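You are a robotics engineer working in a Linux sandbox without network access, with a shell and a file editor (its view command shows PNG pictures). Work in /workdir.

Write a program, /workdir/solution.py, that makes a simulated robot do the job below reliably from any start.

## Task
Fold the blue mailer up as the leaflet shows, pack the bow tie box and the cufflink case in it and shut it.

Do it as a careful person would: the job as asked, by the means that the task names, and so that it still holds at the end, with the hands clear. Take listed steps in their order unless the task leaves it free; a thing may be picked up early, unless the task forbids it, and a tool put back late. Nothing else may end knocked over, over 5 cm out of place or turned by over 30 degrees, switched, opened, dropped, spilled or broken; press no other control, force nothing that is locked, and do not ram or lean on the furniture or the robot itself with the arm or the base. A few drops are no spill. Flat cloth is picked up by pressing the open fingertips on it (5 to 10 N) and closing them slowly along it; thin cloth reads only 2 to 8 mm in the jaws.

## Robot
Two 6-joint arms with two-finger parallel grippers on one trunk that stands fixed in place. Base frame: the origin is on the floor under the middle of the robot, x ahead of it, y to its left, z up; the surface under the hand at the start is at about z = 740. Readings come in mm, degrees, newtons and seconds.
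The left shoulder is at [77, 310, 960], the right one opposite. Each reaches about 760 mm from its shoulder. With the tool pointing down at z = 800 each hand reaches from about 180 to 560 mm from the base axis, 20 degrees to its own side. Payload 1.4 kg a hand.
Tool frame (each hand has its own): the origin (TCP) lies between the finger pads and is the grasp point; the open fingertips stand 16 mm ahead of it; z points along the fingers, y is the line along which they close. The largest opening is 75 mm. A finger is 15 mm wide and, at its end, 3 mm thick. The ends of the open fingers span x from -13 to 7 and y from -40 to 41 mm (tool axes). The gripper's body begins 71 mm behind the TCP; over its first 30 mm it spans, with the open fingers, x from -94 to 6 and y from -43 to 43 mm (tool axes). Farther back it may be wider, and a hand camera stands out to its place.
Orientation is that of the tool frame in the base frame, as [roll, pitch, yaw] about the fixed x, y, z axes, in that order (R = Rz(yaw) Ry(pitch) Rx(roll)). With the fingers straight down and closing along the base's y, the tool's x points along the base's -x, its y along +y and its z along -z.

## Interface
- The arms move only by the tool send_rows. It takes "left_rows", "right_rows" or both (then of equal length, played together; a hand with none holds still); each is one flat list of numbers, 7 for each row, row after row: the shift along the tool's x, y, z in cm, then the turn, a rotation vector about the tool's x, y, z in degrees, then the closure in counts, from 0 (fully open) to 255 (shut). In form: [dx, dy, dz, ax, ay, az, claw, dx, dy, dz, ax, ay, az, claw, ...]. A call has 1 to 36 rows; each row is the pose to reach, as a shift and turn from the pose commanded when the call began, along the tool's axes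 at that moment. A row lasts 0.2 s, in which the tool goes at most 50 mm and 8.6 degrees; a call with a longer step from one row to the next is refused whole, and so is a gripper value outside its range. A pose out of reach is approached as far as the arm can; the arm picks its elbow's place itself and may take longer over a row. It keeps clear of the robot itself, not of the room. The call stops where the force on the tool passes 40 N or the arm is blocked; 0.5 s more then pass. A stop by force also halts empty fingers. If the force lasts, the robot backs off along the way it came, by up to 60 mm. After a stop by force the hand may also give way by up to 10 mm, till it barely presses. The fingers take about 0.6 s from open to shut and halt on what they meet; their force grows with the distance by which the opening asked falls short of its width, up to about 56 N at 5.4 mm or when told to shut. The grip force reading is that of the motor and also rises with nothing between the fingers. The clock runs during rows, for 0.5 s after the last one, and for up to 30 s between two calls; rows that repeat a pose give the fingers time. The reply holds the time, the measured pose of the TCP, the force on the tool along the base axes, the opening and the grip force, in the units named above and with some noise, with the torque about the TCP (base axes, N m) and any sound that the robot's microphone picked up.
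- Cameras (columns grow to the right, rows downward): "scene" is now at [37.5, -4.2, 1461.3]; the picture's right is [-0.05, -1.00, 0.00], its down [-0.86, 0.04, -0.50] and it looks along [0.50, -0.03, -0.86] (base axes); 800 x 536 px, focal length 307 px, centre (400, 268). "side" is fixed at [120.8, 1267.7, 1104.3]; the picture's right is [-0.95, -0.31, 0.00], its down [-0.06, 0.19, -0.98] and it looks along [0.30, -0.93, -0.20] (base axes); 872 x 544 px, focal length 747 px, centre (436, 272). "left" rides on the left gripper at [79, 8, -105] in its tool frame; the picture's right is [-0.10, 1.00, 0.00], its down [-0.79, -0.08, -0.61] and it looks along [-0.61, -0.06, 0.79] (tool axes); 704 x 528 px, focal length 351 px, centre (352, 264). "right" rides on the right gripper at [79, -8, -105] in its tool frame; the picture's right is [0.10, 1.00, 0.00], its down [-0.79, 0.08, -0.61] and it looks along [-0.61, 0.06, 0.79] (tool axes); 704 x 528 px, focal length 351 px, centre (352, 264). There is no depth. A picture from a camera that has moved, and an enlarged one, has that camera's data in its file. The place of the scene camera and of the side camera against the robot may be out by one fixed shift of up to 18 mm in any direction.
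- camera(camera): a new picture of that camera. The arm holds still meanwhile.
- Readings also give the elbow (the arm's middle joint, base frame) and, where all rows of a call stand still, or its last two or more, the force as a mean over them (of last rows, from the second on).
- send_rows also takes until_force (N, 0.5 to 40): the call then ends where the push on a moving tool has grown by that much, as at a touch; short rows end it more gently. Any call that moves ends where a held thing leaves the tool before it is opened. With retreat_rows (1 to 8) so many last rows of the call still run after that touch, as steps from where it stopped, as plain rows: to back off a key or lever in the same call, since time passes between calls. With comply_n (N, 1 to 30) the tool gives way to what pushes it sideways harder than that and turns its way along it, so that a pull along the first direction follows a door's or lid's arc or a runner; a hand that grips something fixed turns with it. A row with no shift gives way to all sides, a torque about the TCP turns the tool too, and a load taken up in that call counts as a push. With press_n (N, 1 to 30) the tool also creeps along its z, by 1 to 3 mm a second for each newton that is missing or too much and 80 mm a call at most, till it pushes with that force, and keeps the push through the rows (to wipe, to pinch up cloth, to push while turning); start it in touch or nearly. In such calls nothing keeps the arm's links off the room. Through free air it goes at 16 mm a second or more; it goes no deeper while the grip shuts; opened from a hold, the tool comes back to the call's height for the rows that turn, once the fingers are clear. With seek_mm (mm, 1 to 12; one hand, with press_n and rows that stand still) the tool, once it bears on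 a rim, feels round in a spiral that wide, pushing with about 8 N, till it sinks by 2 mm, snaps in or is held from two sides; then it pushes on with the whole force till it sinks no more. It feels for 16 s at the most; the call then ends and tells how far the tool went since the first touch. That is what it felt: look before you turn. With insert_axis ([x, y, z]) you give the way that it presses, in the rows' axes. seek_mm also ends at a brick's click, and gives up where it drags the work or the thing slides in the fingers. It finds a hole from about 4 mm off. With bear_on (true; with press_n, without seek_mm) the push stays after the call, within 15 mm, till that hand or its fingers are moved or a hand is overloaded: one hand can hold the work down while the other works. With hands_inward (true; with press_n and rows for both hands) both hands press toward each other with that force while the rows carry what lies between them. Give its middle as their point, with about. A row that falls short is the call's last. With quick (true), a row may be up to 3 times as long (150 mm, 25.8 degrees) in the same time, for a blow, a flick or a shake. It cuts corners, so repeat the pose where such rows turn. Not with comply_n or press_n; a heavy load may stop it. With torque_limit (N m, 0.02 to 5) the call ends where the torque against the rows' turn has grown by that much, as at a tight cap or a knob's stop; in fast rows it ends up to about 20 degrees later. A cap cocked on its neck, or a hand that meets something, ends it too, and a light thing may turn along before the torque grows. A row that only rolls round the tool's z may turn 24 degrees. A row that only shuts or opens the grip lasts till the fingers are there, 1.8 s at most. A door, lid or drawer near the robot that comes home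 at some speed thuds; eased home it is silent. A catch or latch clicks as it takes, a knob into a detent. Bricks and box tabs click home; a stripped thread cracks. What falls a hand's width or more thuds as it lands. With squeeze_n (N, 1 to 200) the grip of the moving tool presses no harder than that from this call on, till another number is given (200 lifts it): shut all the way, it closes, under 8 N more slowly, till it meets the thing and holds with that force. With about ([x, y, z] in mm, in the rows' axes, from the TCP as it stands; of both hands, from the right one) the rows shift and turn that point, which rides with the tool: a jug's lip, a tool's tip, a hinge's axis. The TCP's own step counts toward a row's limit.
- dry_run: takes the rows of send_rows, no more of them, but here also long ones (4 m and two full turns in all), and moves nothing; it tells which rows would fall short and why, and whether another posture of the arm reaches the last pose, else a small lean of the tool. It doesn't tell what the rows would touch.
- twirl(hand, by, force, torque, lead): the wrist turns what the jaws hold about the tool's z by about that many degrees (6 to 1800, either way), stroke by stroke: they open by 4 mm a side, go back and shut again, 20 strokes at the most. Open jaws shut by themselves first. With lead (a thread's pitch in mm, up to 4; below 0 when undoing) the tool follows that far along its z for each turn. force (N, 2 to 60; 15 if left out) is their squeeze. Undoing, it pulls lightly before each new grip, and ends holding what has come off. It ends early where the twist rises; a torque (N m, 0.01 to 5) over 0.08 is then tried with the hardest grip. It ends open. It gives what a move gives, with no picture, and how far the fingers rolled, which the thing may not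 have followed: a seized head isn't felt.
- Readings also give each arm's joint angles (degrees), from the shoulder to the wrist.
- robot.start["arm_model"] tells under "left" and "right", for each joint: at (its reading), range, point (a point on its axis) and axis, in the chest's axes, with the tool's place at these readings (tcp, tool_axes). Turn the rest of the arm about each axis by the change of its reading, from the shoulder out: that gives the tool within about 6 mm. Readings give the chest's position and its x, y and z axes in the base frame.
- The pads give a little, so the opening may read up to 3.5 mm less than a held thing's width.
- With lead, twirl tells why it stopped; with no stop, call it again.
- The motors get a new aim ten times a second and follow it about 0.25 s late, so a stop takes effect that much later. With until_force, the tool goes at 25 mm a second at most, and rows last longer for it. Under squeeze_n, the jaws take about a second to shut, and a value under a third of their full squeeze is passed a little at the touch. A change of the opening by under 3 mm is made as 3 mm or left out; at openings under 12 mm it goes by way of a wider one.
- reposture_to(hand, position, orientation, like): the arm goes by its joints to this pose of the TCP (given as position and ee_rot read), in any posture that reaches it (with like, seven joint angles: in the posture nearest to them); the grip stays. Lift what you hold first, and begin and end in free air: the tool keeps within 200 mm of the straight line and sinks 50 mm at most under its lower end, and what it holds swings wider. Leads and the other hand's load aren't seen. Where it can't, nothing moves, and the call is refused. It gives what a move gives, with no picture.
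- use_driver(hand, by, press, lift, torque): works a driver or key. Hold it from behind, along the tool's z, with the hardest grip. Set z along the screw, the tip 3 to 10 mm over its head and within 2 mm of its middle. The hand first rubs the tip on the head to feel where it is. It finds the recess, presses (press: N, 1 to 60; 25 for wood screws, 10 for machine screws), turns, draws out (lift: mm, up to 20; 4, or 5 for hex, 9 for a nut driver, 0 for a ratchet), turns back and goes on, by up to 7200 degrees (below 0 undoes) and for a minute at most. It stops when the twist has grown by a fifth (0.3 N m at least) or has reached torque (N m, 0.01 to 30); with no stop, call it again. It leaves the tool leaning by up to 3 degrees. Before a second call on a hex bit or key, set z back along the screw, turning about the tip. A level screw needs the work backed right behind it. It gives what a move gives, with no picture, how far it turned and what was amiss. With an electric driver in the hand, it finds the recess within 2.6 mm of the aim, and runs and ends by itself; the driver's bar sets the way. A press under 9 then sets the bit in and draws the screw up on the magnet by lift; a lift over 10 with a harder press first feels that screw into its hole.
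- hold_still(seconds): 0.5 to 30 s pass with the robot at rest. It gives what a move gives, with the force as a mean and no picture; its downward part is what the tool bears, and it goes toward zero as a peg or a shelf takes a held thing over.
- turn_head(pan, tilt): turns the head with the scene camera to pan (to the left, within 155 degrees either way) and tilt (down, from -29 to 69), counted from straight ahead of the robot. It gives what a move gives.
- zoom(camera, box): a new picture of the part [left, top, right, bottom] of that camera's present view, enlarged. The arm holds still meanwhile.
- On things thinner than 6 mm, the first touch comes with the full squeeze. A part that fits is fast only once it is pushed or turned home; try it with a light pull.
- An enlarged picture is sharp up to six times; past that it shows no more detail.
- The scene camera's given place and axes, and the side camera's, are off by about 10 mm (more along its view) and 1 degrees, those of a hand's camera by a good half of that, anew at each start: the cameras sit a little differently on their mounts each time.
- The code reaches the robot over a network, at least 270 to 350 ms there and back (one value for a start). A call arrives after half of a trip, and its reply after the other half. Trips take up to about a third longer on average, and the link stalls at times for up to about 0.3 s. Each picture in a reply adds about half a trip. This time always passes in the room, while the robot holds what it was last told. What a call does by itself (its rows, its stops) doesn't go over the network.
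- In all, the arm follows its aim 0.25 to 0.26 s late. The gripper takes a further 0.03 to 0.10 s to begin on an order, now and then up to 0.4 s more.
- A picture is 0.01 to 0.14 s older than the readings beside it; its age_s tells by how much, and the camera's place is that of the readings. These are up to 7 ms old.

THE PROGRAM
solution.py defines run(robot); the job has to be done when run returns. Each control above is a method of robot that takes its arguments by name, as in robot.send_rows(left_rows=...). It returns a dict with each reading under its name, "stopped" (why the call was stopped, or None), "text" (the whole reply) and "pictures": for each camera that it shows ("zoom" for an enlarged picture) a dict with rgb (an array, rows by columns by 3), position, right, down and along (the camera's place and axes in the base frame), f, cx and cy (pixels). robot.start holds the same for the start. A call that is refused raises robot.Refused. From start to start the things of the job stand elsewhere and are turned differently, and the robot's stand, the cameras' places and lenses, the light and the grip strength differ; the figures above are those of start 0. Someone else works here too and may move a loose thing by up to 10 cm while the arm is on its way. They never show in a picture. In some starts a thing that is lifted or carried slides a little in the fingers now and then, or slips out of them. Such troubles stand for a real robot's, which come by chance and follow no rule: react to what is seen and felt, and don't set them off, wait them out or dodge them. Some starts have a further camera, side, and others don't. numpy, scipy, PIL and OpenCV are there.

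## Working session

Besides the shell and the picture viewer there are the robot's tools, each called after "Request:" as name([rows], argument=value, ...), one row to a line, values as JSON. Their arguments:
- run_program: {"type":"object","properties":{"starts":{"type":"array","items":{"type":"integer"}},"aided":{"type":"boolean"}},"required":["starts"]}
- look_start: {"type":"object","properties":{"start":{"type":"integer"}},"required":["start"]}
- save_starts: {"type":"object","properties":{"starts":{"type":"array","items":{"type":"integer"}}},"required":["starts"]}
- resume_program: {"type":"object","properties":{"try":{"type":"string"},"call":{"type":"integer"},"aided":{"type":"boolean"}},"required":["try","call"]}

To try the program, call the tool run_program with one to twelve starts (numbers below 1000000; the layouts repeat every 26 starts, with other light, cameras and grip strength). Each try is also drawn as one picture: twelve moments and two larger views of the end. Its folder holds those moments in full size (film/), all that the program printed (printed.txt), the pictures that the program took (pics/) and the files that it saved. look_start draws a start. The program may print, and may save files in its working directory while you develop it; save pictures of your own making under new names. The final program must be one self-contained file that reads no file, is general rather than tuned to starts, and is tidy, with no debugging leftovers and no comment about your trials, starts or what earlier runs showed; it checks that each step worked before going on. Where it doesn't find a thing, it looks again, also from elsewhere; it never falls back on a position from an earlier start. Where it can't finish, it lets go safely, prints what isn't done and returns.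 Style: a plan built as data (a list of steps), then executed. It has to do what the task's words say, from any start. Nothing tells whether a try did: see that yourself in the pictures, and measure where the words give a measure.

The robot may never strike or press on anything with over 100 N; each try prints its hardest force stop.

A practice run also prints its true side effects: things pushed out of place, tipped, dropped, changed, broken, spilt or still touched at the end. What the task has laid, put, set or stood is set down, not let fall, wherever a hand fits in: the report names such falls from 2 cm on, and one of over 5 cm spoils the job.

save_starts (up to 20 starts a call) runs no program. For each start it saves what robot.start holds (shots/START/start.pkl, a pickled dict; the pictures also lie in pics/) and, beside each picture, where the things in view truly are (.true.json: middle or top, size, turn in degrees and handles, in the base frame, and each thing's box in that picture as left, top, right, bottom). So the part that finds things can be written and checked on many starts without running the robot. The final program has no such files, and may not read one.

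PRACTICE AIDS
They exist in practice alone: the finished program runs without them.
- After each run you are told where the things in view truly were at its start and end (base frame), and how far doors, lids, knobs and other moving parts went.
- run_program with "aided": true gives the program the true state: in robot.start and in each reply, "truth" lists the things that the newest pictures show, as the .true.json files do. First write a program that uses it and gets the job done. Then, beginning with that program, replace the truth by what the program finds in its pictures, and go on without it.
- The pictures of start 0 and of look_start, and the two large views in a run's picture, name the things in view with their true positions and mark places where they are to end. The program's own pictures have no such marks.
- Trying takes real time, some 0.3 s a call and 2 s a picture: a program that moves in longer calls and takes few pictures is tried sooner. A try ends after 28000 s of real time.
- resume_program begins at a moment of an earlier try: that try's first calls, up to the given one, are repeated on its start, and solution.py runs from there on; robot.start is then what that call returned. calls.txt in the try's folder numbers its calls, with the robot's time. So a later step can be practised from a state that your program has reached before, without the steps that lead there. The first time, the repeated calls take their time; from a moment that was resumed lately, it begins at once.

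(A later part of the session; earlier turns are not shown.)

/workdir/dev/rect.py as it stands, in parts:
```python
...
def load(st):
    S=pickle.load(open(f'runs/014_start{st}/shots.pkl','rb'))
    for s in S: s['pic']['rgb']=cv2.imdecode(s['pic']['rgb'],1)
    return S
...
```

```bash
cd /workdir; cat src/4_job.py dev/x.py dev/dbg.py dev/mk.py dev/show.sh
```

```text
# ---------------------------------------------------------------- the job

UPRIGHT = tool_axes(-Z, -X)
HUB = vec(0, 50, 0)
DRAG_SPOTS = [(vec(*a, CARD), vec(*b, CARD)) for a, b in (
    ((-140, 0), (140, 0)), ((0, -90), (0, 190)), ((-118, -90), (118, 90)), ((118, -90), (-118, 90)))]


def outward(side):
    """The base direction toward an arm's own side."""
    return -side * Y


def leaning(side, sideways, ahead=0.0, camera=-X):
    """Tool axes pointing down, the hand leaning to its own side and back toward the robot."""
    return tool_axes(-Z - outward(side) * np.tan(np.radians(sideways))
                     + X * np.tan(np.radians(ahead)), camera)


class Workbench:
    """What the robot knows of the table, and the ways of looking and moving about."""

    def __init__(self, robot):
        self.rig = Rig(robot)
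        self.arms = self.rig.arms
        self.mailer, self.items, self.edge = None, {}, None

    def note(self, *words):
        self.rig.robot.log(*words)

    def at(self, point, along, camera, **how):
        """A goal given in the mailer's frame."""
        axes = self.mailer.axes
        for key in ('force', 'lever'):
            how[key] = axes @ how.get(key, np.zeros(3))
        return goal(self.mailer.world(point), axes @ tool_axes(along, camera), **how)

    def aside(self, side, **how):
        """Where a hand waits, out of the scene camera's view of the work."""
        how.setdefault('opening', self.arms[side].opening)
        return goal(vec(290, 0, TABLE + 170) + 400 * outward(side), UPRIGHT, step=45, swing=True,
                    **how)

    def survey(self):
        for side in SIDES:
            self.rig.pin_down(side, self.aside(side).but(vec(-30, 0, 20) + 80 * outward(side)))
        self.rig.robot.turn_head(pan=0, tilt=62)
        view = self.rig.scene()
        self.edge = find_table_edge(view)
        self.mailer = search_blank(view)
        view = self.rig.closeup(self.mailer.world((0, 70, 0)), 330)
        self.mailer, _ = fit_rigid(view, self.mailer, BLANK, blue_ends, (25, 15, 10))
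        seen = sight_blank(view, self.mailer, view.camera, self.mailer.origin, (12, 8, 5, 3, 3))
        if len(seen.points) < 0.55 * len(BLANK.points):
            raise Setback('the flat mailer cannot be made out')
        self.rig.overview.camera = seen.camera

    def see_blank(self):
        """Finds the flat blank anew; returns how far it lies from where it was thought to."""
        before = self.mailer
        for _ in range(2):
            view = self.rig.closeup(self.mailer.world((0, 70, 0)), 330)
            self.mailer, share = fit_rigid(view, self.mailer, BLANK, blue_ends, (25, 12, 6, 4))
            if share > 0.55:
                return np.linalg.norm(self.mailer.world(BLANK.points)
                                      - before.world(BLANK.points), axis=1).max()
            self.mailer = search_blank(self.rig.scene())
        raise Setback('the flat mailer cannot be made out')

    def calibrate(self, side):
        """Learns the arm's errors from hand camera pictures of the flat blank."""
        middle = self.mailer.world((0, 40, 0))
        middle = vec(np.clip(middle[0], 380, 450), np.clip(middle[1], -80, 80), TABLE)
        away = outward(side)
        poses = [(vec(-30, 0, 130) + 150 * away, leaning(side, 10, 0)),
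                 (vec(-90, 0, 70) + 40 * away, leaning(side, 5, 28)),
                 (vec(-20, 0, 60) - 10 * away, leaning(side, 30, 12)),
                 (vec(-80, 0, 100) + 70 * away, leaning(side, 0, -10, -X - 0.6 * away)),
                 (vec(20, 0, 60) + 130 * away, leaning(side, 25, 5, away)),
                 (vec(-40, 0, 70) + 200 * away, leaning(side, 40, 0, away - X))]
        snapshots = []
        self.see_blank()
        for offset, axes in poses:
            pose = goal(middle + offset, axes, OPEN, step=45, swing=True)
            if self.arms[side].reaches(pose):
                self.rig.play(hover({side: [pose]}, rest=1))
                snapshots.append(self.rig.snapshot(side))
        self.rig.play(hover({side: [self.aside(side)]}))
        if self.see_blank() > 2:
            raise Setback('the mailer was moved while it served as a target')
        self.arms[side].model = calibrate_arm(side, snapshots, self.mailer)

    def drag_stroke(self, spots, end, spin):
        """Both fingertips' paths for sliding the blank's hub to `end` while turning it."""
        def pose(share):
            body = self.mailer.but({'yaw': self.mailer['yaw'] + spin * share})
            hub = self.mailer.world(HUB) * (1 - share) + end * share
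            return body.but(zip('xy', hub - body.axes @ HUB))

        paths = {}
        for side, spot in zip(SIDES, sorted(spots, key=lambda p: -pose(0.5).world(p)[1])):
            tips = [pose(k / 8).world(spot) for k in range(10)]
            on = [goal(a, leaning(side, 22, 15), force=5 * unit(b - a) - 6 * Z, step=15)
                  for a, b in zip(tips, tips[1:])]
            first, last = (g.but(force=np.zeros(3), step=30) for g in (on[0], on[-1]))
            paths[side] = [first.but(50 * Z, step=45, swing=True), first.but(10 * Z),
                           first.but(step=8), first.but(force=-6 * Z), *on, on[-1],
                           last.but(force=-4 * Z), last.but(5 * Z, step=8), last.but(50 * Z)]
        feasible = all(self.arms[side].reaches(*path)
                       and min(g.tip[0] for g in path) > max(self.edge + 25, 250)
                       for side, path in paths.items())
        apart = min(a.tip[1] - b.tip[1] for a, b in zip(paths[LEFT], paths[RIGHT]))
        return (apart if feasible else 0), paths, pose(1)

    def drag_blank(self, x, y, yaw):
        """Slides the flat blank to a place under two fingertips, stroke by stroke."""
        end = Mailer({'x': x, 'y': y, 'yaw': yaw}).world(HUB)
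        for _ in range(7):
            spin = wrap(yaw - self.mailer['yaw'])
            if np.linalg.norm(end - self.mailer.world(HUB)) < 20 and abs(spin) < 7:
                return
            for limit in (75, 55, 35, 15, 0):
                stroke = np.clip(1.1 * spin, -limit, limit)
                apart, paths, result = max((self.drag_stroke(spots, end, stroke)
                                            for spots in DRAG_SPOTS), key=lambda s: s[0])
                if apart > 150:
                    break
            else:
                raise Setback('the blank cannot be reached with both hands')
            self.rig.play(hover({side: path + [self.aside(side, opening=0)]
                                 for side, path in paths.items()}))
            self.mailer = result
            self.see_blank()
        raise Setback('the blank does not follow the fingers')

    def hold_down(self, side, spot, along, camera, force=20):
        """The way to pressing the card down with shut fingers, and the way back."""
        on = self.at((*spot, CARD), along, camera, step=8)
        return ([on.but(90 * Z, step=45, swing=True), on.but(12 * Z, step=30), on,
                 on.but(force=-force * Z)],
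                [on, on.but(90 * Z, step=30)])

    def arc(self, panel, camera, shift=0.0, lean=0.0):
        """A maker of goals in polar terms about a flap's crease, angle 0 being flat.

        The hand tilts away from the crease as asked, and leans toward its camera by `lean`.
        """
        hinge, out = PANELS[panel].hinge + shift, PANELS[panel].outward

        def on_arc(radius, angle, tilt, push=0.0, **how):
            along = (-out * sin(tilt) - Z * cos(tilt)) * cos(lean) - camera * sin(lean)
            how.setdefault('force', push * (Z * cos(angle) - out * sin(angle)))
            how.setdefault('step', 20)
            return self.at(hinge + radius * (out * cos(angle) + Z * sin(angle)), along, camera, **how)

        return on_arc

    def peel(self, side, panel, length, camera, shift, lean, span=OPEN, squeeze=14, top=44):
        """Bends up a flap that lies flat.

        One fingertip pins the card behind the crease, the other one bears on the flap's edge,
        and the hand rolls over the first.
        """
        hinge, out = PANELS[panel].hinge + shift + 5 * sin(lean) * Z, PANELS[panel].outward
        pin = hinge + (length - span) * out + CARD / 2 * Z

        def fingers(angle=0.0, gap=0.0, lift=0.0, bearing=1.0, opening=span, step=8, **how):
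            edge = hinge + out * (length * cos(angle) + CARD / 2 * sin(angle)) \
                + Z * (length * sin(angle) - CARD / 2 * cos(angle))
            line = edge - pin - lift * Z
            along = unit(out * line[2] - Z * (line @ out)) * cos(lean) - camera * sin(lean)
            return self.at(edge - line / 2 + gap * out, along, camera,
                           opening=opening, lever=line / 2 * bearing, step=step, **how)

        beside, load = fingers(gap=8, lift=6), -27 * Z - squeeze / 2.5 * out
        rolled = [fingers(angle, bearing=-1.1, opening=0, force=load, step=12)
                  for angle in np.linspace(5, top, 8)]
        let_go = rolled[-1].but(opening=OPEN)
        clear = fingers(top / 2, step=30).but(45 * Z)
        return [
            hover({side: [beside.but(70 * Z, step=45, swing=True), beside.but(12 * Z, step=30)]}),
            move({side: [beside, beside.but(force=-3 * Z),
                         fingers(gap=-1, lift=6, force=-3 * Z - 1.5 * out, step=5),
                         fingers(bearing=-0.5, force=-27 * Z)]}),
            move({side: [fingers(bearing=-0.7, opening=0, force=load)] * 4 + rolled},
                 squeeze_n=squeeze, may_slip=True),
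            move({side: [let_go, let_go, let_go.but(force=np.zeros(3)), clear]}, squeeze_n=200)]

    def swing_front_wall(self, side, camera, shift, lean, top):
        """Takes the bent-up front wall by its faces and swings it about its crease."""
        arc = self.arc('front', camera, shift, lean)
        under = arc(45, 20, 50, opening=36, step=12)
        out = self.mailer.axes @ PANELS['front'].outward
        held = arc(42, 38, 50, force=-3 * Z, step=8)
        upright = arc(42, 92, -2, opening=30, step=12)
        return [
            hover({side: [under.but(35 * out + 50 * Z, step=45, swing=True),
                          under.but(35 * out + 3 * Z, step=30)]}),
            move({side: [under, arc(42, 30, 50, opening=20, step=8), held, held, held]}),
            move({side: [arc(42, angle, 90 - angle, force=-8 * Z, step=12)
                         for angle in np.linspace(45, top, 8)]}),
            move({side: [upright.but(opening=0, force=-3 * Z), upright, upright,
                         upright.back(60, step=30)]})]
def run(robot):
    j=begin(robot,Workbench); log=j.rig.robot.log
    lid=j.lid_side; fr=-lid; near=lid*X; LE=(0,8,16,24,32)
    play(j,'tuck',(j.peel(lid,'tuck',61,near,30*near,l) for l in LE))
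    j.rig.play(hover({lid:[j.aside(lid)]})); see(j,'tuck',(0,80,0),300); checkpoint(j,'tuck')
    def back(l):
        down,up=j.hold_down(fr,(0,-30),-Z+1.4*Y-0.2*near,near,22)
        arc=j.arc('tuck',near,0,l); a2=j.arc('back',near,0,l)
        on=up[0]
        return [hover({fr:down[:2],lid:[arc(100,35,50,swing=True,step=45),arc(80,3,50)]}),
            move({fr:down[2:]}), move({lid:[arc(48,3,50,step=10)]}),
            move({lid:[a2(np.interp(t,(0,30),(228,215)),t,50,1,step=25) for t in range(5,46,5)]}),
            move({lid:[a2(215,t,50,1.5,step=25) for t in range(50,101,10)]}),
            move({lid:[a2(170,90,50,1.5),a2(52,85,50,4)]}),
            move({lid:[a2(52,t,50,6,step=12) for t in (95,105,115,125,135)]}),
            move({fr:[on,on.back(30).but(-40*j.mailer.axes@Y),on.back(60).but(-110*j.mailer.axes@Y)]}),
            move({lid:[a2(52,t,50,8,step=12) for t in (145,155,165)]},rest=25),
            move({lid:[a2(52,t,50) for t in (150,130,110,90,70)]+[a2(130,50,50)]}),
            hover({fr:[j.aside(fr)],lid:[j.aside(lid)]})]
    play(j,'back',map(back,LE),{4:('side',(0,50,100)),6:('side',(0,0,70)),8:('side',(0,0,70))})
    see(j,'A done'); checkpoint(j,'back')


# ================================================================ development only
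import pickle, base64, time
np.set_printoptions(precision=1, suppress=True, linewidth=200)
class Spy:
    def __init__(s, robot, n=0):
        s.r = robot; s.start = robot.start; s.Refused = robot.Refused; s.n = n; s.f = open('log.txt', 'w'); s.T = {}; s.now = {}; s.snaps = []; s.clock = 0; s.note(robot.start); s.views = []
    def log(s, *a): print('%d/%.0fs' % (s.n, s.clock), *a, file=s.f, flush=True)
    def note(s, r):
        s.clock = r.get('clock', s.clock)
        if r.get('truth'):
            s.now = {t['name'].replace('blue mailer', '').strip(): t for t in r['truth']}; s.T.update(s.now)
        for l in r['text'].split('\n'):
            if l and ':' not in l[:45] and 'taken' not in l and 'times' not in l and 'joints allow' not in l or l.startswith(('stop', 'sound', 'heard')): s.log('   !!', l[:200])
    def __getattr__(s, name):
        def call(**k):
            r = getattr(s.r, name)(**k); s.n += 1; s.note(r); return r
        return call
def short(k): return ''.join(w[0] if w != 'lid' else 'L' for w in k.split())
def state(job, tag, *sides):
    s = job.rig.robot; m = job.mailer
    t = ' '.join('%s=%.0f' % (short(k), v['now']) for k, v in sorted(s.now.items()) if abs(v.get('now', 0)) > .5)
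    T = s.now.get('')
    if T: t += ' M%s y%.0f t%s' % (T['centre'], T['yaw'], T['tilt'])
    for side in sides:
        a = job.arms[side]; t = '%s tip%s F%s w%.1f ' % (a.name[0], m.local(a.tip), a.push @ m.axes, a.width) + t
    s.log(tag, t)
def snap(job, tag, cam='scene', at=(0, 30, 40), r=200, view=None):
    s = job.rig.robot; p = job.mailer.world(at)
    if view is not None: v = view
    elif cam == 'scene': v = job.rig.closeup(p, r)
    elif cam == 'side':
        c = View(s.camera(camera='side')['pictures']['side']) if not hasattr(job, 'sideview') else job.sideview; job.sideview = c
        h = vec(1.3, .87) * r * c.focal / np.linalg.norm(p - c.camera.place); m = np.clip(c.project(p), h, c.size - h)
        v = View(s.zoom(camera='side', box=[int(x) for x in (*(m - h), *(m + h))])['pictures']['zoom'])
    else: v = View(s.camera(camera=cam)['pictures'][cam])
    im = cv2.resize(v.rgb[:, :, ::-1], (540, 360), interpolation=cv2.INTER_AREA); im = ((im / 255.) ** 0.7 * 255).astype(np.uint8)
    cv2.putText(im, tag, (5, 22), 0, 0.7, (0, 255, 255), 2); s.snaps.append(im)
    L = s.snaps + [0 * im] * (-len(s.snaps) % 3)
    cv2.imwrite('snaps.png', np.vstack([np.hstack(L[i:i + 3]) for i in range(0, len(L), 3)]))
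    if cam == 'scene': keep(job, tag, v)
    return v
def keep(job, tag, v):
    s = job.rig.robot
    s.views.append(dict(tag=tag, n=s.n, png=cv2.imencode('.png', v.rgb)[1], f=v.focal, cx=v.centre[0] + .5, cy=v.centre[1] + .5, cam=tuple(v.camera), mailer=dict(job.mailer.state), truth=dict(s.now)))
    pickle.dump(s.views, open('views.pkl', 'wb'))
def checkpoint(job, name):
    s = job.rig.robot; o = job.rig.overview
    d = dict(n=s.n, arms={k: dict(vars(a), model=dict(vars(a.model))) for k, a in job.arms.items()}, cam=tuple(o.camera), f=o.focal, c=o.centre, size=o.size,
             mailer=job.mailer.state, items={k: v.state for k, v in job.items.items()},
             rest={k: v for k, v in vars(job).items() if k not in ('rig', 'arms', 'mailer', 'items', 'sideview')})
    pickle.dump(d, open('cp_%s.pkl' % name, 'wb')); s.log('== checkpoint', name)
def play(job, tag, candidates, snaps={}):
    for i, moves in enumerate(candidates):
        if job.rig.can_play(moves): break
    else: job.rig.robot.log('NONE FEASIBLE', tag); print('NONE FEASIBLE', tag)
    for k, m in enumerate(moves):
        job.rig.play(m)
        if not m.free: state(job, '%s(%d).%d' % (tag, i, k), *m.paths)
        if k in snaps: snap(job, '%s.%d' % (tag, k), *snaps[k])
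def true_angles(T):
    out = {}
    for k, v in T.items():
        if 'now' not in v: continue
        w = k.split(); s = {'left': LEFT, 'right': RIGHT}.get(w[0]); n = ' '.join(w[1:] if s else w)
        n = {'front wall': 'front', 'back wall': 'back', 'tuck flap': 'tuck', 'lid wing': 'wing', 'outer wall': 'outer', 'wall top': 'top', 'inner wall': 'inner'}.get(n, n)
        out[(n, s) if s else n] = v['now']
    return out
def see(job, tag, at=(0, 40, 40), r=270):
    s = job.rig.robot
    for p in ((0, 270, 60), (-190, 0, 30), (190, 0, 30)) if getattr(job, 'thorough', 0) else (): job.rig.closeup(job.mailer.world(p), 70)
    v = job.rig.closeup(job.mailer.world(at), r)
    m = job.mailer.but(true_angles(s.T))
    job.mailer, share = fit_mailer(v, m, PLACE, (40, 25, 12, 6, 4, 3))
    snap(job, tag, view=v); state(job, '%s: seen %s %.2f' % (tag, vec(*(job.mailer[k] for k in PLACE)), share))
def begin(robot, cls):
    d = pickle.loads(base64.b64decode(RESUME)) if RESUME else None
    spy = Spy(robot, d['n'] if d else 0)
    if d and 'left_joint angles' not in robot.start: spy.start = spy.hold_still(seconds=0.5)
    job = cls(spy)
    if d:
        for k, a in job.arms.items():
            m = d['arms'][k].pop('model'); vars(a).update(d['arms'][k]); vars(a.model).update(m)
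        job.rig.overview = View(dict(rgb=np.zeros((d['size'][1], d['size'][0], 3), np.uint8), f=d['f'], cx=d['c'][0] + .5, cy=d['c'][1] + .5), Camera(*d['cam']))
        job.mailer = Mailer(d['mailer']); job.items = {k: Body(v) for k, v in d['items'].items()}; vars(job).update(d['rest'])
    return job
import sys,glob,base64,pickle
src=''.join(open(f).read() for f in sorted(glob.glob('src/*.py')))
if len(sys.argv)>1:
    cp=''
    if len(sys.argv)>2:
        run,name=sys.argv[2].split(':'); f=glob.glob(f'runs/{run}*/cp_{name}.pkl')[0]; raw=open(f,'rb').read(); cp=base64.b64encode(raw).decode()
        print('resume',f.split('/')[1],pickle.loads(raw)['n'])
    src+=open('dev/dbg.py').read()+f'RESUME = {cp!r}\n'+open(sys.argv[1]).read()
compile(src,'solution.py','exec'); open('solution.py','w').write(src)
n=${1:-$(ls runs | tail -1 | cut -c1-3)}
rm -f view/s.png; for d in runs/${n}*; do echo $d; cat $d/log.txt; cp $d/snaps.png view/s.png 2>/dev/null; tail -4 $d/printed.txt | cut -c1-300; done
```

```bash
cd /workdir; cat src/2_vision.py dev/fake.py; sh dev/show.sh 028
```

```text
# ---------------------------------------------------------------- pictures

Camera = namedtuple('Camera', 'place axes')
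Edges = namedtuple('Edges', 'points tangents outward')


def camera_of(picture):
    axes = np.column_stack([picture[key] for key in ('right', 'down', 'along')])
    return Camera(np.array(picture['position'], float), Rotation.from_matrix(axes).as_matrix())


def nudged(camera, change, pivot=None):
    """The camera shifted by change[:3] and turned by change[3:] about the pivot."""
    pivot = camera.place if pivot is None else pivot
    spin = turn(change[3:])
    return Camera(pivot + spin @ (camera.place - pivot) + change[:3], spin @ camera.axes)


class View:
    """A picture with the camera that took it, and its colour maps."""

    def __init__(self, picture, camera=None):
        self.rgb = np.asarray(picture['rgb'])
        self.camera = camera or camera_of(picture)
        self.focal = picture['f']
        self.centre = vec(picture['cx'], picture['cy']) - 0.5
        self.size = np.array(self.rgb.shape[1::-1])
        red, green, blue = cv2.split(cv2.GaussianBlur(self.rgb.astype(np.float32), (0, 0), 0.8))
        total = red + green + blue + 30
        self.blue, self.red = (blue - red) / total, (red - green) / total
        self.light = np.log(total)

    def project(self, points, camera=None):
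        camera = camera or self.camera
        local = (points - camera.place) @ camera.axes
        return self.centre + self.focal * local[..., :2] / np.maximum(local[..., 2:], 1)

    def shows(self, pixels):
        return np.all((pixels > 3) & (pixels < self.size - 4), axis=-1)

    @staticmethod
    def sample(image, pixels, mode='nearest'):
        return map_coordinates(image, [pixels[..., 1], pixels[..., 0]], order=1, mode=mode)

    def from_above(self, image, xs, ys, height):
        """One of the maps, resampled on a level grid: rows along x, columns along y."""
        x, y = np.meshgrid(xs, ys, indexing='ij')
        grid = np.stack([x, y, np.full_like(x, TABLE + height)], -1)
        return self.sample(image, self.project(grid), 'constant').astype(np.float32)

    def normals(self, edges, camera=None):
        """Where edge points fall in the picture, and their outward normals there."""
        pixels = self.project(edges.points, camera)
        tangents = unit(self.project(edges.points + edges.tangents, camera) - pixels)
        normals = tangents[:, ::-1] * vec(1, -1)
        outward = self.project(edges.points + edges.outward, camera) - pixels
        return pixels, normals * np.where(np.sum(normals * outward, 1) < 0, -1, 1)[:, None]

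    def match(self, edges, reach, contrast, camera=None):
        """Searches across each edge point for the picture's edge.

        Returns the pixels found, the normals, and which points have found one.
        """
        pixels, normals = self.normals(edges, camera)
        steps = np.arange(-reach - 1, reach + 1.1, 0.5)
        line = pixels[:, None] + steps[:, None] * normals[:, None]

        def drop(image):
            values = self.sample(image, line)
            return values[:, :-4] - values[:, 4:]

        strength, steps = contrast(self, drop), steps[2:-2]
        best = np.argmax(strength * np.exp(-0.7 * (steps / reach) ** 2), 1)
        best = np.clip(best, 1, len(steps) - 2)
        before, peak, after = (strength[np.arange(len(best)), best + k] for k in (-1, 0, 1))
        fine = 0.25 * (before - after) / np.minimum(before - 2 * peak + after, -1e-6)
        found = pixels + (steps[best] + np.clip(fine, -0.5, 0.5))[:, None] * normals
        return found, normals, (peak > 1) & self.shows(pixels)


def blue_ends(view, drop):
    """Edge contrast (1 is just enough) where blue card gives way to something else."""
    return drop(view.blue) / 0.05


def outline_points(outline, spacing):
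    """Points round a counter-clockwise outline, with their tangents and outward normals."""
    rows = []
    for a, b in zip(outline, np.roll(outline, -1, 0)):
        count, (du, dv) = int(np.linalg.norm(b - a) / spacing), unit(b - a)
        rows += [(*(a + (b - a) * (k + 0.5) / count), 0, du, dv, 0, dv, -du, 0)
                 for k in range(count)]
    return Edges(*np.split(np.array(rows), 3, axis=1))


def within(outline, points, margin=0.0):
    """Which points lie in a convex, counter-clockwise outline."""
    inward = unit(np.roll(outline, -1, 0) - outline)[:, ::-1] * vec(-1, 1)
    return np.all(points[:, :2] @ inward.T - np.sum(outline * inward, 1) > -margin, axis=1)


def blank_outline():
    """The rim of the flat blank's upper face."""
    parts = [outline_points(panel.outline, 4) for panel in PANELS.values()]
    points, tangents, outward = (np.vstack(column) for column in zip(*parts))
    free = np.linalg.norm(points - vec(0, -126, 0), axis=1) > 14
    for panel in PANELS.values():
        free &= ~within(panel.outline, points + 6 * outward, 1)
    return Edges(points[free] + CARD * Z, tangents[free], outward[free])


BLANK = blank_outline()


def placed(edges, body):
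    return Edges(body.world(edges.points), edges.tangents @ body.axes.T,
                 edges.outward @ body.axes.T)


def find_table_edge(view):
    """The x of the table's wooden near edge; a hidden edge lies under the robot."""
    xs, ys = np.arange(190., 400, 2), np.arange(-450., 450, 5)
    wood = (view.from_above(view.blue, xs, ys, 0) < -0.09) & \
           (view.from_above(view.red, xs, ys, 0) > 0.04)
    rows = xs[wood.mean(1) > 0.3]
    return rows.max() if len(rows) else 150.0


def search_blank(view):
    """The flat blank's rough place, by matching its shape at every turn."""
    cell = 5.0
    xs, ys = np.arange(-100, 1050, cell), np.arange(-720, 720, cell)
    blue = (view.from_above(view.blue, xs, ys, CARD) > 0.1).astype(np.float32)
    half, best = 64, (0.0, None)
    for yaw in range(-180, 180, 3):
        shape = np.zeros((2 * half + 1, 2 * half + 1), np.float32)
        for panel in PANELS.values():
            corners = (panel.outline @ turn(yaw * Z)[:2, :2].T)[:, ::-1] / cell + half
            cv2.fillConvexPoly(shape, np.round(corners).astype(np.int32), 1)
        rim = cv2.dilate(shape, np.ones((7, 7))) - shape
        score = cv2.matchTemplate(blue, (shape - rim) / shape.sum(), cv2.TM_CCORR)
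        _, top, _, (column, row) = cv2.minMaxLoc(score)
        if top > best[0]:
            best = top, Mailer({'x': xs[row + half], 'y': ys[column + half], 'yaw': yaw})
    if best[0] < 0.6:
        raise Setback('the flat mailer is not in view')
    return best[1]


def fit_rigid(view, body, edges, contrast, reaches):
    """A rigid thing's exact place, and the share of its edges that the picture bears out."""
    x = start = vec(*(body[key] for key in PLACE))
    for reach in reaches:
        found, normals, ok = view.match(placed(edges, body), reach, contrast)

        def residuals(values):
            points = body.but(zip(PLACE, values)).world(edges.points[ok])
            return np.sum((view.project(points) - found[ok]) * normals[ok], 1)

        x = solve(residuals, x, start, vec(30, 30, 15), max(reach / 4, 0.8))
        body = body.but(zip(PLACE, x))
    return body, np.sum(np.abs(residuals(x)) < reaches[-1] / 2) / len(ok)


def panel_rims():
    """Each panel's rim in the flat blank, without the thumb notch, and which points are cut."""
    rims = {}
    for name, panel in PANELS.items():
        rim = outline_points(panel.outline, 5)
        kept = np.linalg.norm(rim.points - vec(0, -126, 0), axis=1) > 14
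        cut = ~np.any([within(other.outline, rim.points + 0.5 * rim.outward, 0.1)
                       for other in PANELS.values()], 0)
        rims[name] = Edges(*(column[kept] for column in rim)), cut[kept]
    return rims


RIMS = panel_rims()
CUT = np.concatenate([cut for _, cut in RIMS.values()])
OWNER = np.concatenate([np.full(len(cut), k) for k, (_, cut) in enumerate(RIMS.values())])


def mailer_rim(mailer, eye):
    """The rims of those faces of all panels that are turned toward the eye."""
    parts = []
    for name, (axes, origin) in mailer.frames().items():
        points, tangents, outward = RIMS[name][0]
        face = CARD * Z * ((eye - origin) @ axes[:, 2] > CARD / 2)
        parts.append((origin + (points + face) @ axes.T, tangents @ axes.T, outward @ axes.T))
    return Edges(*(np.vstack(column) for column in zip(*parts)))


def card_on_rays(mailer, eye, points):
    """Whether other card lies before each rim point, and whether any lies behind it."""
    before, behind = np.zeros((2, len(points)), bool)
    for k, (name, (axes, origin)) in enumerate(mailer.frames().items()):
        start, rays = (eye - origin) @ axes, (points - eye) @ axes
        share = (CARD / 2 - start[2]) / np.where(np.abs(rays[:, 2]) < 1e-6, 1e-6, rays[:, 2])
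        hit = within(PANELS[name].outline, start + share[:, None] * rays, 1) & (OWNER != k)
        before |= hit & (share < 0.997)
        behind |= hit & (share >= 0.997)
    return before, behind


def fit_mailer(view, mailer, keys, reaches):
    """Refines the given parts of the mailer's state; also tells the share of rim borne out."""
    eye = view.camera.place
    x = start = vec(*(mailer[key] for key in keys))
    sigma = vec(*(30 if key in ('x', 'y') else 15 for key in keys))
    for reach in reaches:
        rim = mailer_rim(mailer, eye)
        before, behind = card_on_rays(mailer, eye, rim.points + 3 * rim.outward)
        used = ~before & (CUT | ~behind) & view.shows(view.project(rim.points))
        inner = behind[used, None]

        def contrast(view, drop):
            return np.maximum(blue_ends(view, drop), inner * np.abs(drop(view.light)) / 0.08)

        found, normals, ok = view.match(Edges(*(column[used] for column in rim)), reach, contrast)

        def residuals(values):
            points = mailer_rim(mailer.but(zip(keys, values)), eye).points[used]
            return np.sum((view.project(points) - found) * normals, 1)[ok]

        x = solve(residuals, x, start, sigma, max(reach / 4, 0.8), 2)
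        mailer = mailer.but(zip(keys, x))
    return mailer, np.sum(np.abs(residuals(x)) < reaches[-1] / 2) / len(ok)


def red_ends(view, drop):
    return drop(view.red) / 0.05


def cream_ends(view, drop):
    return drop(view.light) / 0.08 - drop(view.blue) / 0.04


Item = namedtuple('Item', 'name size contrast red_area')
BOW_TIE = Item('bow tie box', vec(110, 50, 19), cream_ends, (120, 1500))
CUFFLINKS = Item('cufflink case', vec(64, 43.5, 21.5), red_ends, (1500, 7000))
ITEMS = (BOW_TIE, CUFFLINKS)


def red_patches(view, item, near_edge):
    """The middles of the red patches on the table that could belong to the item."""
    cell = 2.0
    xs, ys = np.arange(near_edge - 10, near_edge + 540, cell), np.arange(-680, 680, cell)
    red, blue = (view.from_above(image, xs, ys, item.size[2]) for image in (view.red, view.blue))
    mask = ((red > 0.09) & (red > -0.65 * blue)).astype(np.uint8)
    mask = cv2.morphologyEx(mask, cv2.MORPH_CLOSE, np.ones((5, 5)))
    _, _, stats, middles = cv2.connectedComponentsWithStats(mask)
    return [vec(xs[0] + cell * row, ys[0] + cell * column, TABLE + item.size[2])
            for area, (column, row) in zip(stats[1:, cv2.CC_STAT_AREA] * cell ** 2, middles[1:])
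            if item.red_area[0] < area < item.red_area[1]]


def fit_item(view, item, near, base=0.0):
    """The item's place near a point, and how well the picture bears it out."""
    corners = np.array([[1, -1], [1, 1], [-1, 1], [-1, -1]]) * item.size[:2] / 2
    points, tangents, outward = outline_points(corners, 3)
    straight = np.linalg.norm(points[:, None, :2] - corners, axis=2).min(1) > 6
    per_mm = view.focal / np.linalg.norm(near - view.camera.place)
    fits = []
    for yaw in range(0, 180, 15):
        body = Body({'x': near[0], 'y': near[1], 'yaw': yaw})
        facing = outward @ body.local(view.camera.place) > 0
        heights = np.where(facing & (item is CUFFLINKS), 3, item.size[2] - 1) + base
        edges = Edges(*(a[straight] for a in (points + heights[:, None] * Z, tangents, outward)))
        fits.append(fit_rigid(view, body, edges, item.contrast, per_mm * vec(14, 8, 4, 3)))
    return max(fits, key=lambda fit: fit[1])


Sighting = namedtuple('Sighting', 'view camera points found normals')


def sight_blank(view, mailer, camera, pivot, reaches):
    """Pairs the blank's rim with its pixels in a view whose camera is only roughly known."""
    edges, change = placed(BLANK, mailer), np.zeros(6)
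    for reach in reaches:
        found, normals, ok = view.match(edges, reach, blue_ends, nudged(camera, change, pivot))

        def residuals(values):
            pixels = view.project(edges.points, nudged(camera, values, pivot))
            return np.sum((pixels - found) * normals, 1)[ok]

        change = solve(residuals, change, 0, vec(15, 15, 15, 4, 4, 4), max(reach / 4, 0.7), 4)
    ok[ok] = np.abs(residuals(change)) < 1.2
    return Sighting(view, nudged(camera, change, pivot), BLANK.points[ok], found[ok], normals[ok])


def find_fingertips(views, expected):
    """The pixels of the open fingers' apexes, dark against the brightest background seen."""
    backdrop = np.max([view.rgb[..., 2] for view in views], 0).astype(np.float32)
    backdrop = cv2.GaussianBlur(backdrop, (0, 0), 0.8)
    apexes = []
    for column, row in np.round(expected).astype(int):
        left, top = column - 45, row - 40
        patch = cv2.resize(backdrop[top:top + 90, left:left + 90], None, fx=4, fy=4)
        level = (np.percentile(patch[240:], 10) + np.percentile(patch[:60], 10)) / 2
        _, labels, stats, _ = cv2.connectedComponentsWithStats((patch < level).astype(np.uint8))
        rows, columns = np.nonzero(labels == 1 + np.argmax(stats[1:, cv2.CC_STAT_AREA]))
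        apex = vec(columns[rows < rows.min() + 10].mean(), rows.min())
        apexes.append((apex + 0.5) / 4 - 0.5 + (left, top))
    return np.array(apexes)


# ---------------------------------------------------------------- calibration

FINGER_APEXES = np.array([[5, -38.5, 0], [5, 38.5, 0]])


class Kinematics:
    """One arm with its errors: joint zeros, the base's place and the hand camera's mount."""

    SPREAD = vec(1.5, 0.7, 0.7, 3, 2, 4, 15, 15, 4, 0.4, 0.4, 0.4, 6, 5, 6, 0.6, 0.6, 0.6)

    def __init__(self, side, errors=np.zeros(18)):
        self.side = side
        self.zeros, self.shift, self.tilt = errors[:6], errors[6:9], turn(errors[9:12])
        self.mount_error = errors[12:]

    def pose(self, joints):
        tip, axes, _ = forward(self.side, joints + self.zeros)
        base = shoulder(self.side)
        return base + self.shift + self.tilt @ (tip - base), self.tilt @ axes

    def joints(self, tip, axes):
        base = shoulder(self.side)
        joints = inverse(self.side, base + (tip - base - self.shift) @ self.tilt,
                         self.tilt.T @ axes)
        return None if joints is None else joints - self.zeros

    def camera(self, joints, mount):
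        tip, axes = self.pose(joints)
        mount = nudged(mount, self.mount_error)
        return Camera(tip + axes @ mount.place, axes @ mount.axes)


Snapshot = namedtuple('Snapshot', 'view joints mount')


def calibrate_arm(side, snapshots, mailer):
    """An arm's errors from its hand camera's pictures of the flat blank and the open fingers."""
    first = snapshots[0]
    apexes = find_fingertips([shot.view for shot in snapshots],
                             first.view.project(FINGER_APEXES, first.mount))
    errors = np.zeros(18)
    for reaches in ((40, 30, 20, 14, 8, 5, 4), (30, 15, 8, 4), (8, 4, 3)):
        arm = Kinematics(side, errors)
        sightings = [sight_blank(shot.view, mailer, arm.camera(shot.joints, shot.mount),
                                 arm.pose(shot.joints)[0], reaches) for shot in snapshots]

        def misses(values):
            arm = Kinematics(side, values)
            return [np.sum((seen.view.project(mailer.world(seen.points),
                                              arm.camera(shot.joints, shot.mount))
                            - seen.found) * seen.normals, 1)
                    for shot, seen in zip(snapshots, sightings)]

        def residuals(values):
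            fingers = first.view.project(FINGER_APEXES, nudged(first.mount, values[12:])) - apexes
            return np.concatenate(misses(values) + [fingers.ravel()] * 150)

        for scale in (40, 15, 6):
            errors = solve(residuals, errors, 0, Kinematics.SPREAD, scale)
    good = sum(len(miss) > 50 and np.median(np.abs(miss)) < 2.5 for miss in misses(errors))
    if good < 4:
        raise Setback('the hand camera pictures do not agree with each other')
    return Kinematics(side, errors)
"""offline reach check: python3 dev/fake.py  (runs solution.py's run() with an ideal arm; env POSE=x,y,yaw overrides)"""
import sys,os,pickle,traceback,numpy as np
G={}; exec(compile(open('solution.py').read(),'solution.py','exec'),G)
class Fake:
    class Refused(Exception): pass
    def __init__(s):
        s.start=pickle.load(open('shots/4/start.pkl','rb')); s.t=0
    def __getattr__(s,n):
        def call(**k):
            rows=k.get('left_rows') or k.get('right_rows') or []; s.t+=len(rows)/7*.2+.85
            return dict(s.start,stopped=None,text='',clock=s.t)
        return call
def read(self,reply):
    for a in self.arms.values(): a.joints=a.aim.copy(); a.width=a.opening
    return reply
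G['Rig'].read=read
G['see']=G['snap']=lambda *a,**k:None; G['checkpoint']=lambda *a:None
worst={}
sol=G['Arm'].solve
def solve(self,tip,axes):
    j=self.model.joints(tip,axes)
    if j is None:
        fr=[f for f in traceback.extract_stack() if f.filename=='solution.py' and f.name not in('move','hover','rows_needed','between','<genexpr>','<listcomp>')]
        lo,hi=G['JOINT_MIN'].copy(),G['JOINT_MAX'].copy(); G['JOINT_MIN'][:]=-999; G['JOINT_MAX'][:]=999
        j=self.model.joints(tip,axes); G['JOINT_MIN'][:]=lo; G['JOINT_MAX'][:]=hi
        key=(fr[-1].name,fr[-1].lineno,self.name)
        if key not in worst: worst[key]=1; print('UNREACHABLE',key,tip.round(),axes[:,2].round(2),None if j is None else j.round())
        return self.aim if j is None else j
    return j
G['Arm'].solve=solve
beg=G['begin']
for pose in sys.argv[1:] or ['']:
    def begin(r,c):
        j=beg(r,c)
        if pose: j.mailer=j.mailer.but(zip(G['PLACE'],map(float,pose.split(','))))
        if pose and abs(abs(j.mailer['yaw'])-180)<30: j.lid_side=1
        j.see=lambda *a,**k:j.mailer
        return j
    G['begin']=begin; worst.clear(); r=Fake(); os.chdir('/tmp'); G['run'](r); os.chdir('/workdir'); print(pose,'ok, sim time %.0f'%r.t)
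runs/028_start4
50/95s tuck(0).1 l tip[-34.1 272.    0.3] F[-1.2  4.7 26.2] w74.4 fw=19 M[410.0, -104.0, 742.0] y3 t0
51/99s tuck(0).2 l tip[-34.3 262.6  20.2] F[-1.4  6.6 21.5] w56.7 fw=19 tf=39 M[410.0, -105.0, 742.0] y3 t0
52/102s tuck(0).3 l tip[-28.1 263.2  56.5] F[ 4.9 -2.7  0.1] w74.7 fw=19 tf=16 M[410.0, -107.0, 742.0] y3 t0
54/104s tuck: seen [410.5 -95.9   3.4] 0.88 fw=19 tf=16 M[410.0, -107.0, 742.0] y3 t0
54/104s == checkpoint tuck
56/110s back(0).1 r tip[  1.  -31.    3.2] F[-1.9 -3.  19. ] w0.0 fw=14 tf=16 M[410.0, -107.0, 741.0] y3 t0
57/111s back(0).2 l tip[  3.1 291.2   3.9] F[ 4.5  3.5 -2.5] w0.0 fw=14 tf=16 M[410.0, -107.0, 741.0] y3 t0
58/114s back(0).3 l tip[  4.4 213.3 151.7] F[-1.6  2.3 -3. ] w0.0 bw=31 fw=14 L=14 tf=25 M[410.0, -107.0, 741.0] y3 t0
59/117s back(0).4 l tip[  1.1  18.8 215.7] F[-4.1  4.   0.2] w0.0 bw=90 fw=14 L=11 tf=23 M[410.0, -107.0, 741.0] y3 t0
62/121s back(0).5 l tip[-0.3 55.4 68.7] F[-4.9  5.3  6. ] w0.0 bw=96 fw=13 L=1 tf=18 M[410.0, -107.0, 741.0] y3 t0
63/123s back(0).6 l tip[-0.9 14.1 47.5] F[-5.3  7.1  6.3] w0.0 bw=137 fw=13 lbe=-4 L=1 rbe=-4 tf=18 M[410.0, -107.0, 741.0] y3 t0
65/129s back(0).7 r tip[  -4.8 -189.6   39.1] F[-2.6  2.7  0.6] w0.0 bw=137 fw=15 lbe=-4 L=1 rbe=-4 tf=18 M[410.0, -108.0, 741.0] y3 t0
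66/136s back(0).8 l tip[ 2.4 -4.4 38. ] F[-2.7  4.2 11.3] w0.0 bw=143 fw=15 lbe=-15 L=1 rbe=-15 tf=18 M[415.0, -125.0, 741.0] y4 t0
68/139s back(0).9 l tip[  2.4 141.8  99.5] F[ 4.7 -1.6 -1.9] w0.0 bw=83 fw=15 lbe=-2 L=1 rbe=-2 tf=18 M[414.0, -125.0, 741.0] y4 t0
70/142s A done: seen [ 416.3 -114.     3.9] 0.63 bw=83 fw=15 lbe=-2 L=1 tf=18 M[414.0, -125.0, 741.0] y4 t0
70/142s == checkpoint back
```

View /workdir/start0/pics/000_scene.png

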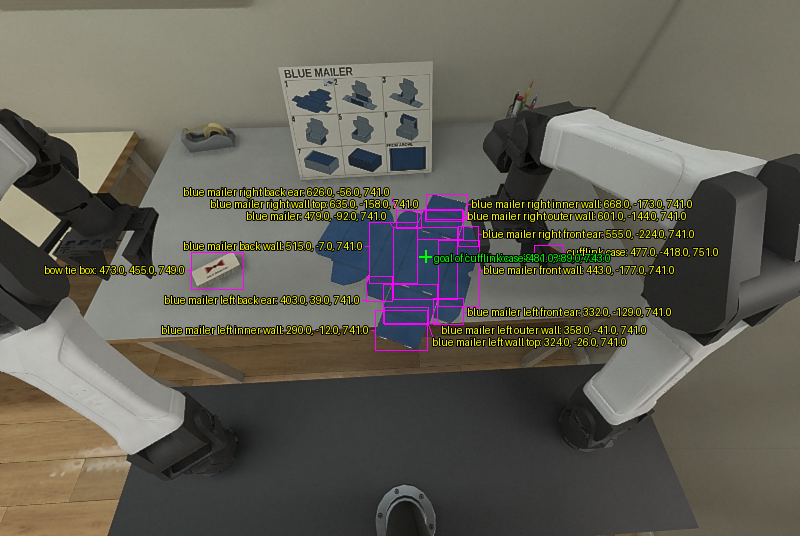

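```bash
cd /workdir; ls view runs | head -120; ls runs/001*/ runs/001*/pics | head -60
```

```text
runs:
003_start4
004_start20
005_start22
006_start22
007_start22
008_start22
009_start22
010_start22
011_start22
012_start1
013_start1
014_start1
014_start22
014_start4
015_start1
015_start4
016_start4
017_start1
017_start4
018_start4
019_start4
020_start4
021_start4
022_start4
023_start4
024_start4
025_start4
026_start4
027_start4
028_start4

view:
a.png
b.png
leaf.png
m0.png
m1.png
m2.png
s.pngls: cannot access 'runs/001*/': No such file or directory
ls: cannot access 'runs/001*/pics': No such file or directory
```

View /workdir/view/s.png

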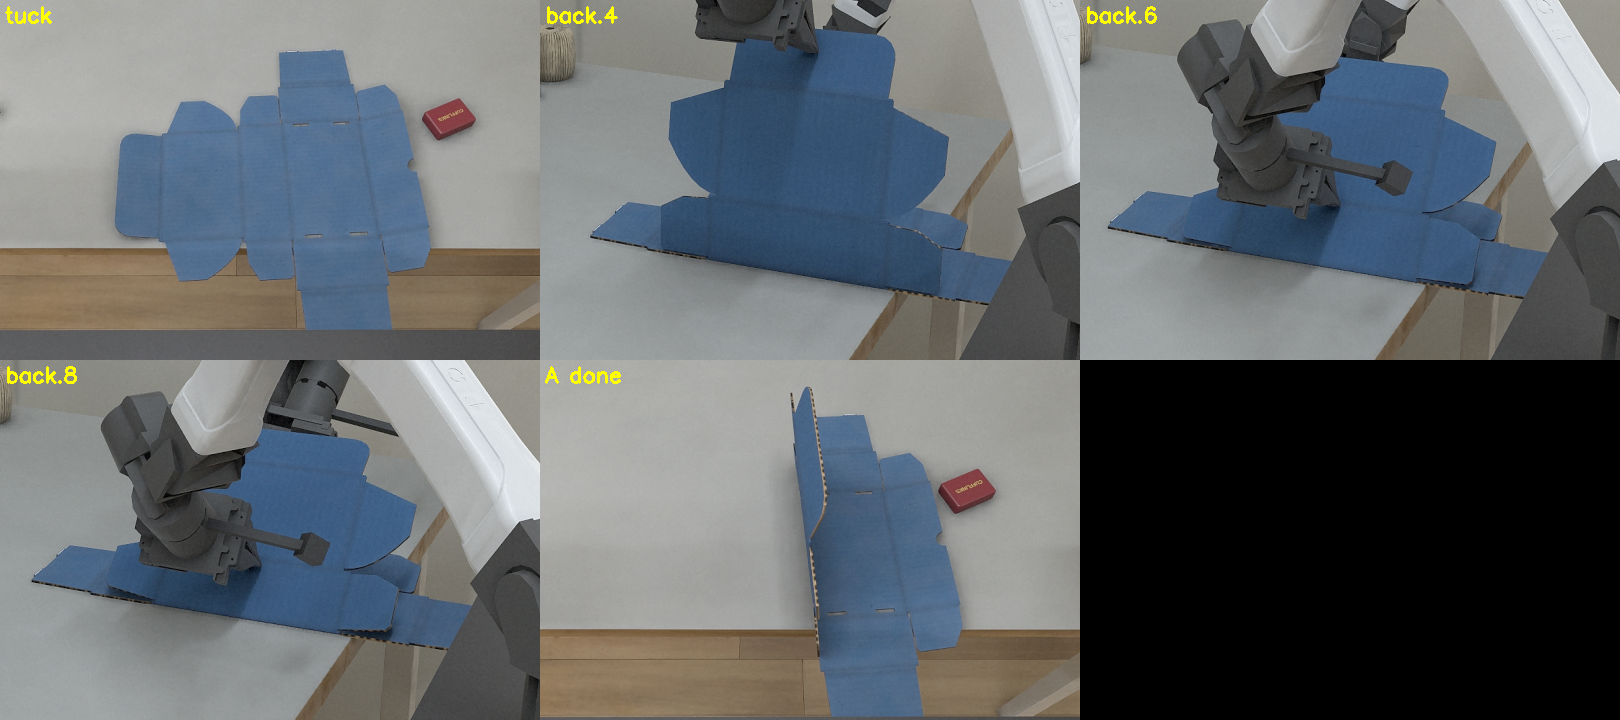

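View /workdir/view/leaf.png

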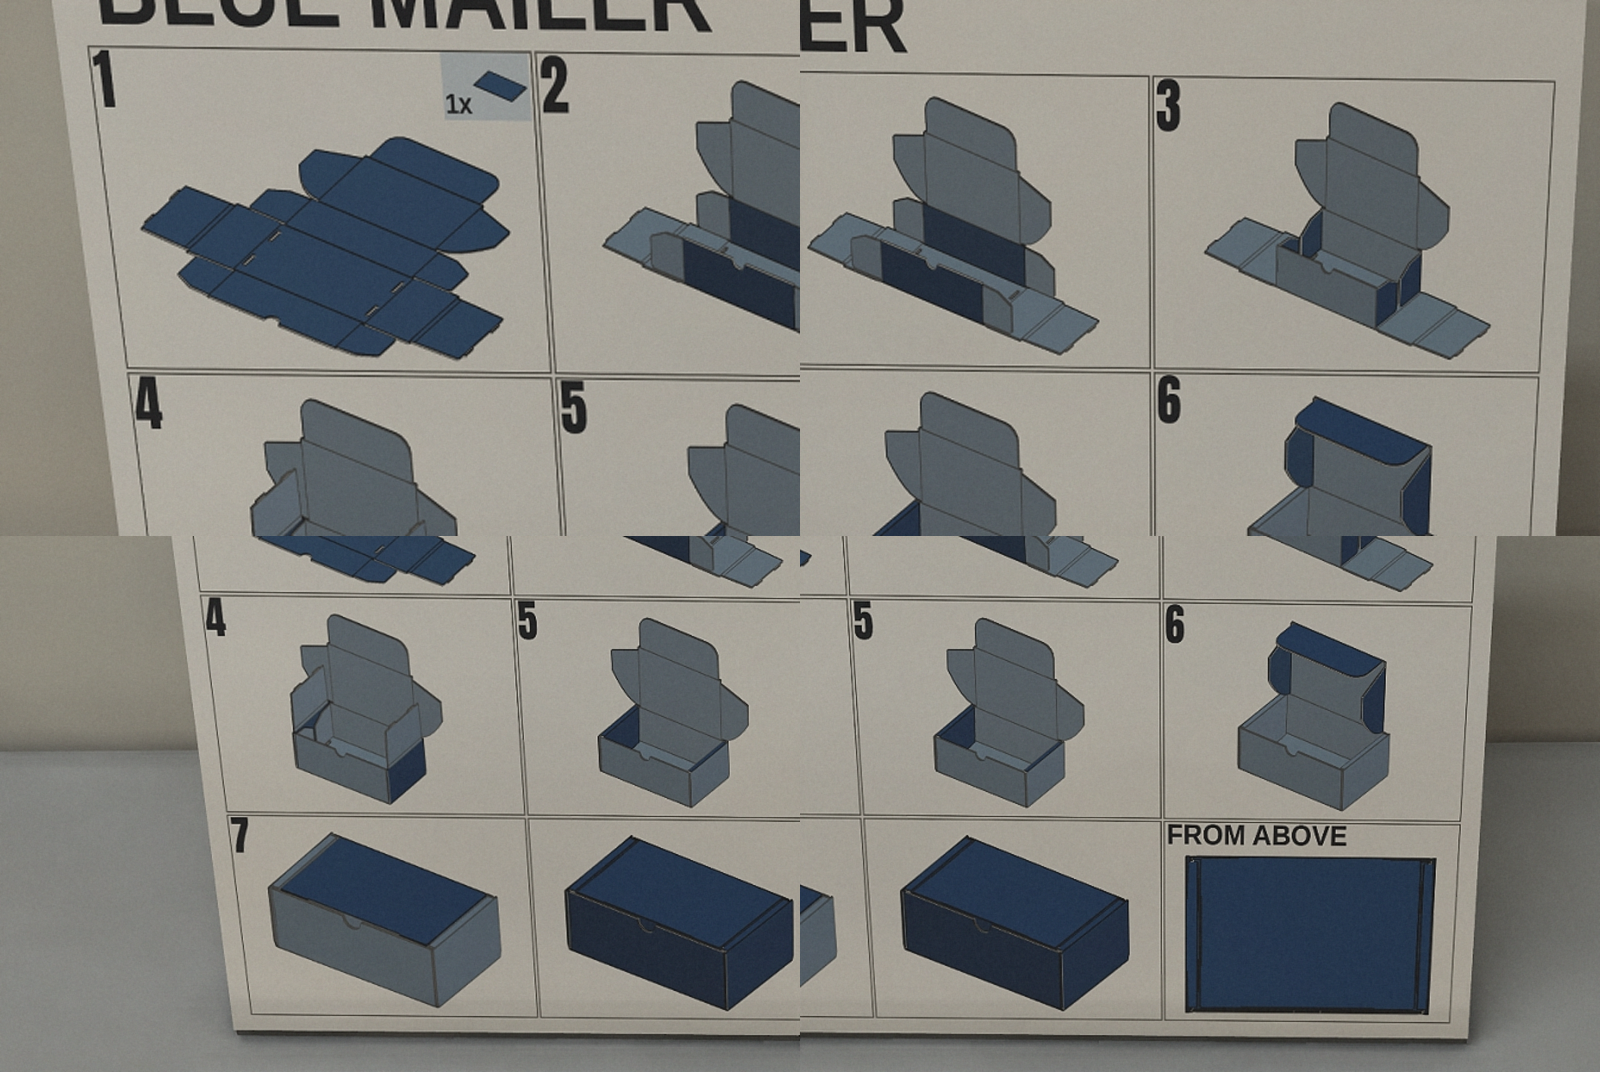

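```bash
cd /workdir; ls runs/028_start4; cat runs/028_start4/printed.txt | head; python3 - <<'E'
import json
d=json.load(open('start0/pics/000_scene.true.json')) if __import__('os').path.exists('start0/pics/000_scene.true.json') else None
import glob
print(glob.glob('shots/4/*'))
f=glob.glob('shots/4/**/*scene*.true.json',recursive=True)
print(f)
for t in json.load(open(f[0])): print(t)
E
```

```text
calls.txt
cp_back.pkl
cp_tuck.pkl
film
film.png
log.txt
pics
printed.txt
snaps.png
solution.py
views.pkl
['shots/4/start.pkl', 'shots/4/pics']
['shots/4/pics/000_scene.true.json']
time_s
things
```

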